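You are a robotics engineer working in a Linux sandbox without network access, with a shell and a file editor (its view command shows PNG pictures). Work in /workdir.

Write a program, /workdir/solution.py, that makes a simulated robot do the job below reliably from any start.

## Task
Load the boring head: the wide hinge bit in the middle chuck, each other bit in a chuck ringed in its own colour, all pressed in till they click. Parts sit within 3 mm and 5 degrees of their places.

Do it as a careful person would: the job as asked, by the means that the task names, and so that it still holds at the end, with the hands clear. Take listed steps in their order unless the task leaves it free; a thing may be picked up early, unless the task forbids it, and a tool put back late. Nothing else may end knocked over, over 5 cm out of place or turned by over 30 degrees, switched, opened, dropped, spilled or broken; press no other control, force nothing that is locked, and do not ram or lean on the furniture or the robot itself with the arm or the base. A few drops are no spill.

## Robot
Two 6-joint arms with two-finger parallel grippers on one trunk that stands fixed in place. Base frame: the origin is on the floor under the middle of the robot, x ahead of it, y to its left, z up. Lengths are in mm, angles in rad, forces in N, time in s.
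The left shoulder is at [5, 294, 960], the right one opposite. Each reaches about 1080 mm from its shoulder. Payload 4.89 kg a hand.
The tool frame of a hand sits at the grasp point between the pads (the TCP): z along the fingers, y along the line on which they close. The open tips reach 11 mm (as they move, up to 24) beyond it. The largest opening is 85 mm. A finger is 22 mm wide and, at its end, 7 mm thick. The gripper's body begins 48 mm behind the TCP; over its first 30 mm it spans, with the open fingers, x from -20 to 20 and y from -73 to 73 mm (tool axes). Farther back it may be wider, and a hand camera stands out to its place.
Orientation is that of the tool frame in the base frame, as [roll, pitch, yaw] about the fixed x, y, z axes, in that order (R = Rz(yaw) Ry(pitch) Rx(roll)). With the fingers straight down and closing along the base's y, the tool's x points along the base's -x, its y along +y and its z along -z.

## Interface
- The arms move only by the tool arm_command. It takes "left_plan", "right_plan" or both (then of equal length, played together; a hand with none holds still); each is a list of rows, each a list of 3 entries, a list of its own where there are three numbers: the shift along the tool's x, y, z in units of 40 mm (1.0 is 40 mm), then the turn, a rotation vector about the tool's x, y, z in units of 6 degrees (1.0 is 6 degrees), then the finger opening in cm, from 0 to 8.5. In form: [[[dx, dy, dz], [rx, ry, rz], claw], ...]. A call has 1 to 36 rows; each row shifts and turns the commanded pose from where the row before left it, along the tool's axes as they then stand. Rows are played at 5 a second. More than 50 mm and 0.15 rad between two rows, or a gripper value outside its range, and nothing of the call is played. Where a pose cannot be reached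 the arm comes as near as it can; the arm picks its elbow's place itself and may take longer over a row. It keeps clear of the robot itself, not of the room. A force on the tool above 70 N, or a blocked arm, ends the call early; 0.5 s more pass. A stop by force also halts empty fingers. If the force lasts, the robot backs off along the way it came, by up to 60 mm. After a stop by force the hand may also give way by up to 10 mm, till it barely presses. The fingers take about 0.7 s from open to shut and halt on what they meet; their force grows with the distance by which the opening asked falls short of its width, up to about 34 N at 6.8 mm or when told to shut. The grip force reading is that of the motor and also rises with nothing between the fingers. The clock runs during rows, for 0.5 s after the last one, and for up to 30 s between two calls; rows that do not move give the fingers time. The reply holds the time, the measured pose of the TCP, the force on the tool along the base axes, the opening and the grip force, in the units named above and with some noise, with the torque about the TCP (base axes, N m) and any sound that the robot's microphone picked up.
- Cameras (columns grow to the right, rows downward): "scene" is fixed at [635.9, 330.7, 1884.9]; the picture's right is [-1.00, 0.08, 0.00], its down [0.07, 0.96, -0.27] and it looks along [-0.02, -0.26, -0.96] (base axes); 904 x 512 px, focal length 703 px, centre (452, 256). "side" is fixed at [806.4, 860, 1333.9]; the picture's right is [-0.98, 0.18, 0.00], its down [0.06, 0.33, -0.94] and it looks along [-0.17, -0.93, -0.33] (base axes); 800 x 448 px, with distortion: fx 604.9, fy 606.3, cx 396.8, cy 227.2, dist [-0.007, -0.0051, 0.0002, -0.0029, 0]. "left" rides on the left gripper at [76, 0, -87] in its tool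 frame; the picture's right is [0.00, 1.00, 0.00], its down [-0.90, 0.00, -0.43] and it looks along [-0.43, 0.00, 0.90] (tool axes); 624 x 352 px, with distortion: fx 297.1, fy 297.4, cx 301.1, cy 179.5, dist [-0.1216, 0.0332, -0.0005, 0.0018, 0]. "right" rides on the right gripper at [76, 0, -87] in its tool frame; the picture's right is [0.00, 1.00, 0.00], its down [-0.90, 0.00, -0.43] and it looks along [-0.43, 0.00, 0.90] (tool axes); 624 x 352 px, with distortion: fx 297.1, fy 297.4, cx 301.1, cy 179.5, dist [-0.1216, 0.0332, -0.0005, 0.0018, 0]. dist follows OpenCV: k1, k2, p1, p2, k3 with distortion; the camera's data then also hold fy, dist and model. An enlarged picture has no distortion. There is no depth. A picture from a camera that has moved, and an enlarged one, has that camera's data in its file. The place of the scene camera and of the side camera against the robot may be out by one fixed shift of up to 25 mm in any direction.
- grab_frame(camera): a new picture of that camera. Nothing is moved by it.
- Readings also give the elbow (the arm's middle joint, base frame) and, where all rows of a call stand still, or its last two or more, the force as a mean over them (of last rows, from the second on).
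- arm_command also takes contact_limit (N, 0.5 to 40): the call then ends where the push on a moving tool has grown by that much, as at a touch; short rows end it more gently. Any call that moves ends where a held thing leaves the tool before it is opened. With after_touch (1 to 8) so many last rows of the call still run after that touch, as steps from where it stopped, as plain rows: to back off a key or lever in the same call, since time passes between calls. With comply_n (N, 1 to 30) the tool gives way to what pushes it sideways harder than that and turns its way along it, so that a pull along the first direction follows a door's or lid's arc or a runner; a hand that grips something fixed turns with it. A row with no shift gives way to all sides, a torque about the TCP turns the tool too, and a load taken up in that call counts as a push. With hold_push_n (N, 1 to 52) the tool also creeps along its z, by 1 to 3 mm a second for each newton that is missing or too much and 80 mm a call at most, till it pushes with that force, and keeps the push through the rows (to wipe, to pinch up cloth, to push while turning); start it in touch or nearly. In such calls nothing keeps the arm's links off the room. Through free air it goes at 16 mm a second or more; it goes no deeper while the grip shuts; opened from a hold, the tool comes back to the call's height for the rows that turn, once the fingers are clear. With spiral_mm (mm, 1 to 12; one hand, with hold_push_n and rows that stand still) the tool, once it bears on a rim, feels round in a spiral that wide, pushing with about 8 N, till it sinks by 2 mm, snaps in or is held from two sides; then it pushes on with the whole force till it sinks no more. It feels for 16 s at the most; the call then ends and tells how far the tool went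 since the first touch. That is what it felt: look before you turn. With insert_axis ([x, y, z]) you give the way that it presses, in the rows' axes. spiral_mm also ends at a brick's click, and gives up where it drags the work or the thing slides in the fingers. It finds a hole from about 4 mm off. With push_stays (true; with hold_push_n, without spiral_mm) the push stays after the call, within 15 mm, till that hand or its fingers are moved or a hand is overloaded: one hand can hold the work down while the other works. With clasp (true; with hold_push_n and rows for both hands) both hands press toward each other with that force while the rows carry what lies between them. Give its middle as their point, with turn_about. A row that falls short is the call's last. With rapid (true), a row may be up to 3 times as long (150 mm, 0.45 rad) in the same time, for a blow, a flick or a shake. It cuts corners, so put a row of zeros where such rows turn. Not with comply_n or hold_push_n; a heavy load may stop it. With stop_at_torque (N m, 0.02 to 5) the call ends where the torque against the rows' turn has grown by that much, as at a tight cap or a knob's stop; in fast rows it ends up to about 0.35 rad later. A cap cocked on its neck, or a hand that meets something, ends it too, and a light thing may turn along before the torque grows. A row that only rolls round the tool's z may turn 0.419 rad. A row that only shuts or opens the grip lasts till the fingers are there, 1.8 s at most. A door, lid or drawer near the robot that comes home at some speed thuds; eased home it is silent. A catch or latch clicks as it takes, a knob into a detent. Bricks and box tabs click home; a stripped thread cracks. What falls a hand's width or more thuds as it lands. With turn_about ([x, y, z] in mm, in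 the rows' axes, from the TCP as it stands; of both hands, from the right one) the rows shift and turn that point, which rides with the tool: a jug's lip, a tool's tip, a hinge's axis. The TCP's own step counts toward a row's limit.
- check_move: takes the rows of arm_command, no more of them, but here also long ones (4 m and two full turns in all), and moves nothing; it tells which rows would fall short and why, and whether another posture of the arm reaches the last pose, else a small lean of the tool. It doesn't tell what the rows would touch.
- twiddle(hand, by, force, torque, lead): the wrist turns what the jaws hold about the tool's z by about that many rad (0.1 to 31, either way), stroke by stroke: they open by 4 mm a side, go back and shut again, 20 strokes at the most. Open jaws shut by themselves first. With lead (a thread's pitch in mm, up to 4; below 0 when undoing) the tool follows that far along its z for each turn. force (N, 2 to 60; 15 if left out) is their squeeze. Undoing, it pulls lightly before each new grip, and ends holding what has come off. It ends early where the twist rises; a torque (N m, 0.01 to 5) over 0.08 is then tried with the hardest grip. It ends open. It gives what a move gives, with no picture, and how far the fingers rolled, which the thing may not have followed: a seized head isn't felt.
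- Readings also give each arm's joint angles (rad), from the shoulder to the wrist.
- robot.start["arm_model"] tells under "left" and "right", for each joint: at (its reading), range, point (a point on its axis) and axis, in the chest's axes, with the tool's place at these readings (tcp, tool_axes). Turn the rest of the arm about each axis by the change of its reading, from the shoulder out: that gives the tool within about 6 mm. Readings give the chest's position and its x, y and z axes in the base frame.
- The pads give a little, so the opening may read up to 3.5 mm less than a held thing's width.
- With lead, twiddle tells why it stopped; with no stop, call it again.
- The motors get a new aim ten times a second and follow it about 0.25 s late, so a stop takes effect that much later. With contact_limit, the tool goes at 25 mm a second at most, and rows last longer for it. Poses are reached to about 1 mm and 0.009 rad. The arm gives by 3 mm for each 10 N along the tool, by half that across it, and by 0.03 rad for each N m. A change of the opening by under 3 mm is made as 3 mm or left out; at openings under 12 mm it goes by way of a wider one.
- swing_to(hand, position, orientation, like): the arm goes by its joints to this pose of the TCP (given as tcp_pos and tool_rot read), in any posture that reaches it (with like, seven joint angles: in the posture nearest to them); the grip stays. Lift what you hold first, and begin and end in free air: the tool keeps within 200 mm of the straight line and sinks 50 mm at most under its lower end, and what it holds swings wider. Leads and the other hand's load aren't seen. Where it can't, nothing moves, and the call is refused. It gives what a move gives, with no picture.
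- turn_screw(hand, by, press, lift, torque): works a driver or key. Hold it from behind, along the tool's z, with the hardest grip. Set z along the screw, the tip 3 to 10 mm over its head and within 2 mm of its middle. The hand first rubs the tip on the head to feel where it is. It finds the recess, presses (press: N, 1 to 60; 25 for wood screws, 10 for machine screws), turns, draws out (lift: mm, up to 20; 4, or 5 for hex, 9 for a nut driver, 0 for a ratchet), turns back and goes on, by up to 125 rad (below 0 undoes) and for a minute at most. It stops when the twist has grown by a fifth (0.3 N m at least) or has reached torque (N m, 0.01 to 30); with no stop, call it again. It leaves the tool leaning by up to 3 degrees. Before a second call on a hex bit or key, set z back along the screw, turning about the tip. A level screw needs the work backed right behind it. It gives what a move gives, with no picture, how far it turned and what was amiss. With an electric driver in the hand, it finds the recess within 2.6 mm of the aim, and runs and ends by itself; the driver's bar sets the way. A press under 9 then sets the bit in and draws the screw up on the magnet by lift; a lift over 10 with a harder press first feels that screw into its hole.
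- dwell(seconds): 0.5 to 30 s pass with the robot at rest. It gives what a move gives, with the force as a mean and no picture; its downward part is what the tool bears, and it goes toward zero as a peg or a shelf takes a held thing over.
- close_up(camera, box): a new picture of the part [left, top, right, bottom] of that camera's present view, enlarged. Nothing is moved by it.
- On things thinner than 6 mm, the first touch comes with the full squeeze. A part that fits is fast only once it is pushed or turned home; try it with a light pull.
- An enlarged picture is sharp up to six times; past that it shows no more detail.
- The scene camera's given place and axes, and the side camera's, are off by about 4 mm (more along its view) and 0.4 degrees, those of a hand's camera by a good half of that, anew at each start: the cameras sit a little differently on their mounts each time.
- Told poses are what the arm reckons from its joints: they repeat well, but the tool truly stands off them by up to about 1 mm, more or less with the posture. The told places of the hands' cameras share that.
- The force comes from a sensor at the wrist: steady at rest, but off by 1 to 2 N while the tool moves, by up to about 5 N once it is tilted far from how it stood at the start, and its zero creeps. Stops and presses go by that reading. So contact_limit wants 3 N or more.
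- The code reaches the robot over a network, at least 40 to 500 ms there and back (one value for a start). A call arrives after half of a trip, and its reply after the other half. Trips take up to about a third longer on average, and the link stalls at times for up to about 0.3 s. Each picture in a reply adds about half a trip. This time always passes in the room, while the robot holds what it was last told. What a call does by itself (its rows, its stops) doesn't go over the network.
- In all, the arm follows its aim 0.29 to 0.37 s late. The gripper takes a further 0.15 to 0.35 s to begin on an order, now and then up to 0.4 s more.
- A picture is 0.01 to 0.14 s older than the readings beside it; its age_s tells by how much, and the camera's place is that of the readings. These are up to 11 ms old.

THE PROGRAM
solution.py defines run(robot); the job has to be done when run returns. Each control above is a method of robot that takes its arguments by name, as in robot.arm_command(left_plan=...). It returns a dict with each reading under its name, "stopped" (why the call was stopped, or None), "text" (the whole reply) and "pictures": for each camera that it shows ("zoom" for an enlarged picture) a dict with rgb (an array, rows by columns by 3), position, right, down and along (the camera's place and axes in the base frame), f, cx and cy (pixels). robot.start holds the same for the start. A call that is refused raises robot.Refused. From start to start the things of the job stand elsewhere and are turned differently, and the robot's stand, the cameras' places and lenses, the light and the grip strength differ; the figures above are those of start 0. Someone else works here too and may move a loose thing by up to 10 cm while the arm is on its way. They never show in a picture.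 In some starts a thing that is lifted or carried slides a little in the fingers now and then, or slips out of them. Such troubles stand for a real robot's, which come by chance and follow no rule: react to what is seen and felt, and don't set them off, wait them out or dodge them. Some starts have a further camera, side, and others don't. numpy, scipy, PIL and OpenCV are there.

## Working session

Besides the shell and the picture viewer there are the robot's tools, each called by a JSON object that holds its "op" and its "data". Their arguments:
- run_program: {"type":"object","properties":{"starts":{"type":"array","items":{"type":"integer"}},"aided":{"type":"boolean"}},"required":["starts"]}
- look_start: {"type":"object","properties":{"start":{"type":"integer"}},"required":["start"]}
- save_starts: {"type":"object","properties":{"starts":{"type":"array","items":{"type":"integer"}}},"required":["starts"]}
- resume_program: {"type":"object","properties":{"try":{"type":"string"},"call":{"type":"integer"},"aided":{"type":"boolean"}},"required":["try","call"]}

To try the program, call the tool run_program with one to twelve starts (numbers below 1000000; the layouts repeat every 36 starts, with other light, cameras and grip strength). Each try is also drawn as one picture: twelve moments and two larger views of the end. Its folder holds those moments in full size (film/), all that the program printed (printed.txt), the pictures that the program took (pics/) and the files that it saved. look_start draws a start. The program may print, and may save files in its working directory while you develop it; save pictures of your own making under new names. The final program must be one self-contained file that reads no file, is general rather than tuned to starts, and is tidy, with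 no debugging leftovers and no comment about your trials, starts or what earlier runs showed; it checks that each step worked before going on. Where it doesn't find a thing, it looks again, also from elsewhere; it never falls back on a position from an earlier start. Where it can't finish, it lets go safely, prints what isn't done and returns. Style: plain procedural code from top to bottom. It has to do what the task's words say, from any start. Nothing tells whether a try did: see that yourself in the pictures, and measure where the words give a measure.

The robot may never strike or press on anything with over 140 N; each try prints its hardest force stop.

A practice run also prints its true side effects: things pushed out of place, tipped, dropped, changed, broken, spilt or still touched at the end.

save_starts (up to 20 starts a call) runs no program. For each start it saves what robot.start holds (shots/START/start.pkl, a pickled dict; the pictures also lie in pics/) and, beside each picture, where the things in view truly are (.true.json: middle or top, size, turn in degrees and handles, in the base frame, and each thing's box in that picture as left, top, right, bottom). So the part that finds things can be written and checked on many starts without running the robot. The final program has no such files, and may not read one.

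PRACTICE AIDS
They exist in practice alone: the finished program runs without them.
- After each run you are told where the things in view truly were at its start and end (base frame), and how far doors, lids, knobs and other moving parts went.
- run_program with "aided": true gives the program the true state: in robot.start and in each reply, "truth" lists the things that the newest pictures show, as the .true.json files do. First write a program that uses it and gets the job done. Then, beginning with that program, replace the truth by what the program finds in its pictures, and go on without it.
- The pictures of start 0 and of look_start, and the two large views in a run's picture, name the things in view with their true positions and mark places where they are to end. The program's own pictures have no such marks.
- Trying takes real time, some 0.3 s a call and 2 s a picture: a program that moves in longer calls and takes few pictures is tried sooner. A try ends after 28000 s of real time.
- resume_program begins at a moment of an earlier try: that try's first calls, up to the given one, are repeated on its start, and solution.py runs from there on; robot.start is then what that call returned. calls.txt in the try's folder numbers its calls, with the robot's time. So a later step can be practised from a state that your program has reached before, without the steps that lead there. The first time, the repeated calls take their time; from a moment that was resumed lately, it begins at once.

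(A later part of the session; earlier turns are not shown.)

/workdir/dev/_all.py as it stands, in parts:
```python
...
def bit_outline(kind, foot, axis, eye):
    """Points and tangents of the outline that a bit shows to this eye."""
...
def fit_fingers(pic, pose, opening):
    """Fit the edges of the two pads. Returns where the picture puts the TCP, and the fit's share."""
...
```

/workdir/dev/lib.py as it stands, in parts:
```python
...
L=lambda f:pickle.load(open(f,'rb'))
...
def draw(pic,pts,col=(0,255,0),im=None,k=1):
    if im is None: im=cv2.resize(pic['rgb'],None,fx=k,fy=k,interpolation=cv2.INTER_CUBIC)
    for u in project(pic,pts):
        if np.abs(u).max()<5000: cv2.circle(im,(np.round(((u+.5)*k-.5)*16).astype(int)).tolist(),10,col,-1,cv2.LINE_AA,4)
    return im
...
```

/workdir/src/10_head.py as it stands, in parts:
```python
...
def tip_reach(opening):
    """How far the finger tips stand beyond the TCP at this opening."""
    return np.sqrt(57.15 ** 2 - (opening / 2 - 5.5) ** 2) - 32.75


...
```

View /workdir/dev/m.jpg

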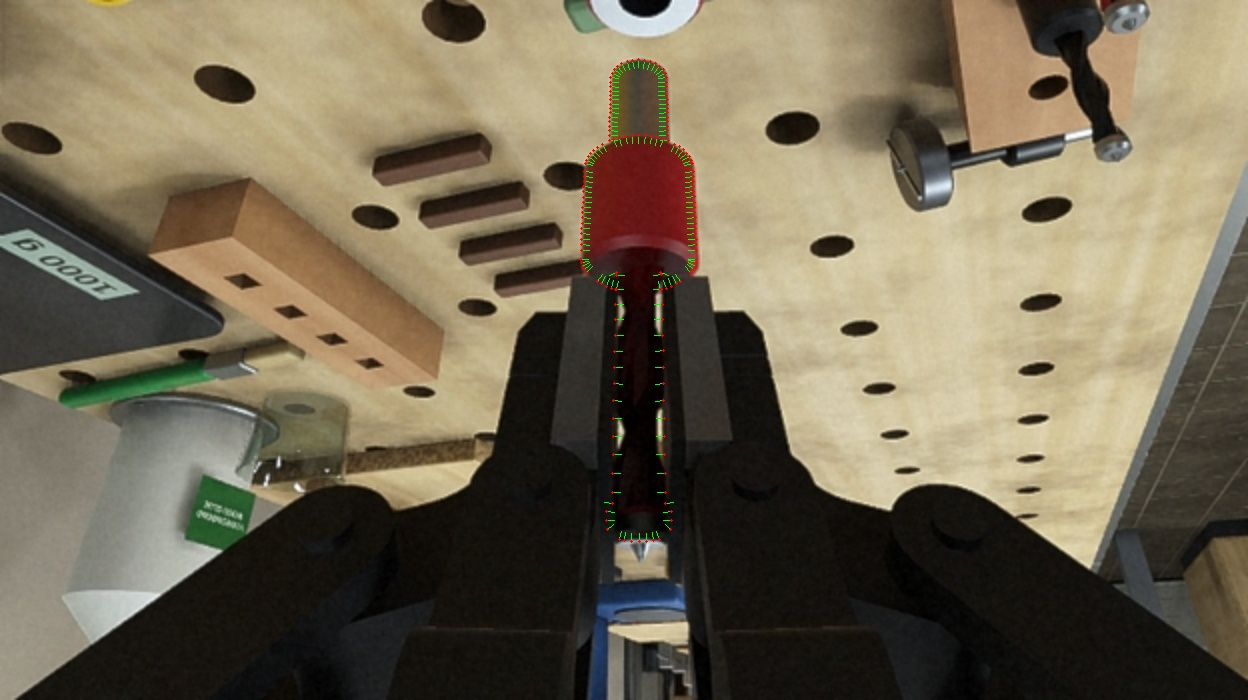

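```bash
cd /workdir; cat > dev/t14.py <<'E'
exec(open('/workdir/dev/lib.py').read())
def PP(d,n):
    p=L(f'runs/{d}/p{n:03d}.pkl'); p['rgb']=cv2.imdecode(p['rgb'],1); return p
ims=[]
for d,n in (('010_start4',52),('010_start2',41)):
    p=PP(d,n); bit,tw,k,b,sh=L(f'runs/{d}/b{n:03d}.pkl'); print(p['f'],p['rgb'].shape,'dist' in p,[t for t in p['truth'] if t['centre'][2]>1020], p['pose'][0])
    p['rgb']=(255*(p['rgb']/255.)**.6).astype('u1')
    im=draw(p,bit_outline(b.kind,b.foot,b.axis,p['position'])[0],k=3); im=draw(p,bit_outline(b.kind,bit.foot,bit.axis,p['position'])[0],(0,0,255),im=im,k=3)
    ims.append(im[:,700:1170])
p=PP('010_start4',6); pos,sh=fit_fingers(p,p['pose'],85.); print(p['gap'],p['pose'][1].T@(p['pose'][0]-pos))
tip=tip_reach(85);pts=[]
for y in (-42.5,42.5):
    pts+=[(x, y, tip) for x in np.arange(-7, 7.5)] + [(-11, y, tip - back) for back in np.arange(5, 20)]+[(8.4, y + np.sign(y) * out, tip) for out in np.arange(2, 7, 0.5)]
p['rgb']=(255*(p['rgb']/255.)**.6).astype('u1'); im=draw(p,pos+np.array(pts)@p['pose'][1].T,k=5); im=np.vstack([im[1150:1678,700:1400],im[1150:1678,1700:2400]])
cv2.imwrite('dev/m.jpg',np.hstack(ims+[im])[...,::-1])
E
python3 dev/t14.py
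```

```text
435.3 (350, 624, 3) False [{'name': 'black dowel bit', 'centre': [793.0, 146.0, 1047.0], 'size': [18.0, 18.0, 79.0], 'yaw': -102.0, 'tilt': 0, 'foot_top_z': [1007.0, 1086.0]}] [ 787.8  146.6 1075.4]
418.7 (350, 624, 3) False [{'name': 'black dowel bit', 'centre': [793.0, 1.0, 1046.0], 'size': [18.0, 18.0, 79.0], 'yaw': -33.0, 'tilt': 0, 'foot_top_z': [1006.0, 1085.0]}] [ 788.7   -1.4 1073.6]
85.3 [ 1.86 -1.5   0.9 ]Traceback (most recent call last):
  File "/workdir/dev/t14.py", line 15, in <module>
    cv2.imwrite('dev/m.jpg',np.hstack(ims+[im])[...,::-1])
                            ~~~~~~~~~^^^^^^^^^^
    return _nx.concatenate(arrs, 1, dtype=dtype, casting=casting)
           ~~~~~~~~~~~~~~~^^^^^^^^^^^^^^^^^^^^^^^^^^^^^^^^^^^^^^^
ValueError: all the input array dimensions except for the concatenation axis must match exactly, but along dimension 0, the array at index 0 has size 1050 and the array at index 2 has size 1056
```

View /workdir/dev/m.jpg

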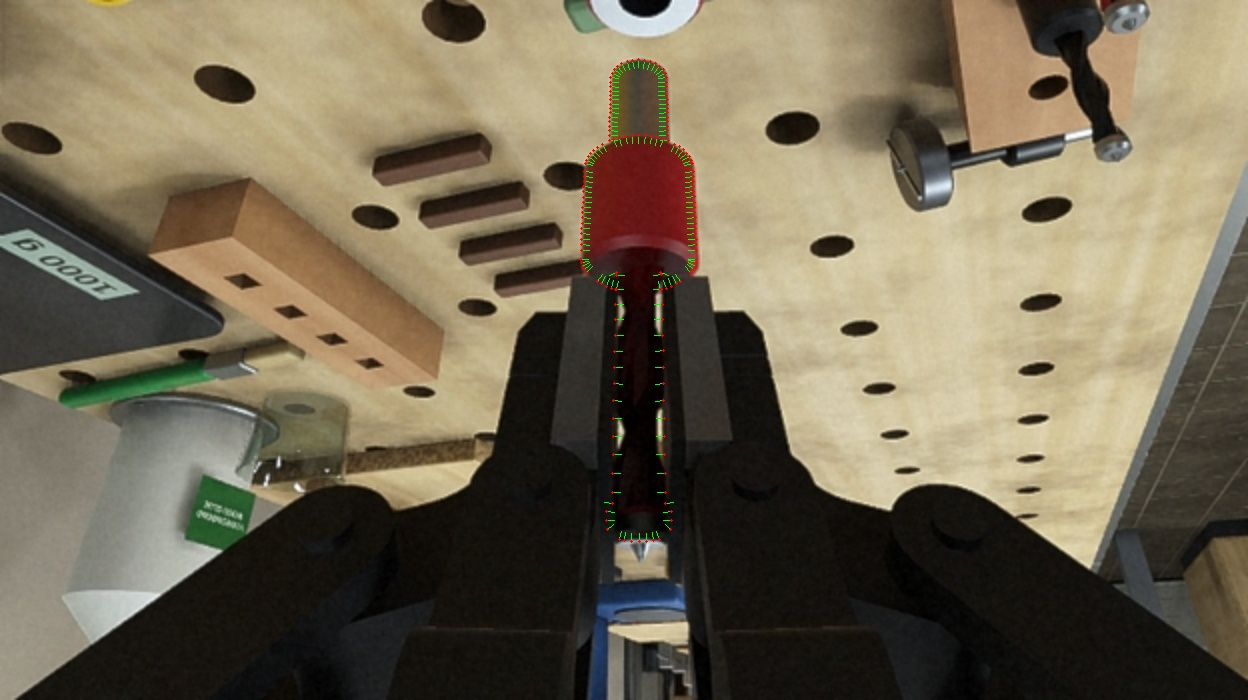

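```bash
cd /workdir; sed -i 's/1150:1678/1150:1675/g' dev/t14.py; python3 dev/t14.py
```

```text
435.3 (350, 624, 3) False [{'name': 'black dowel bit', 'centre': [793.0, 146.0, 1047.0], 'size': [18.0, 18.0, 79.0], 'yaw': -102.0, 'tilt': 0, 'foot_top_z': [1007.0, 1086.0]}] [ 787.8  146.6 1075.4]
418.7 (350, 624, 3) False [{'name': 'black dowel bit', 'centre': [793.0, 1.0, 1046.0], 'size': [18.0, 18.0, 79.0], 'yaw': -33.0, 'tilt': 0, 'foot_top_z': [1006.0, 1085.0]}] [ 788.7   -1.4 1073.6]
85.3 [ 1.86 -1.5   0.9 ]
```

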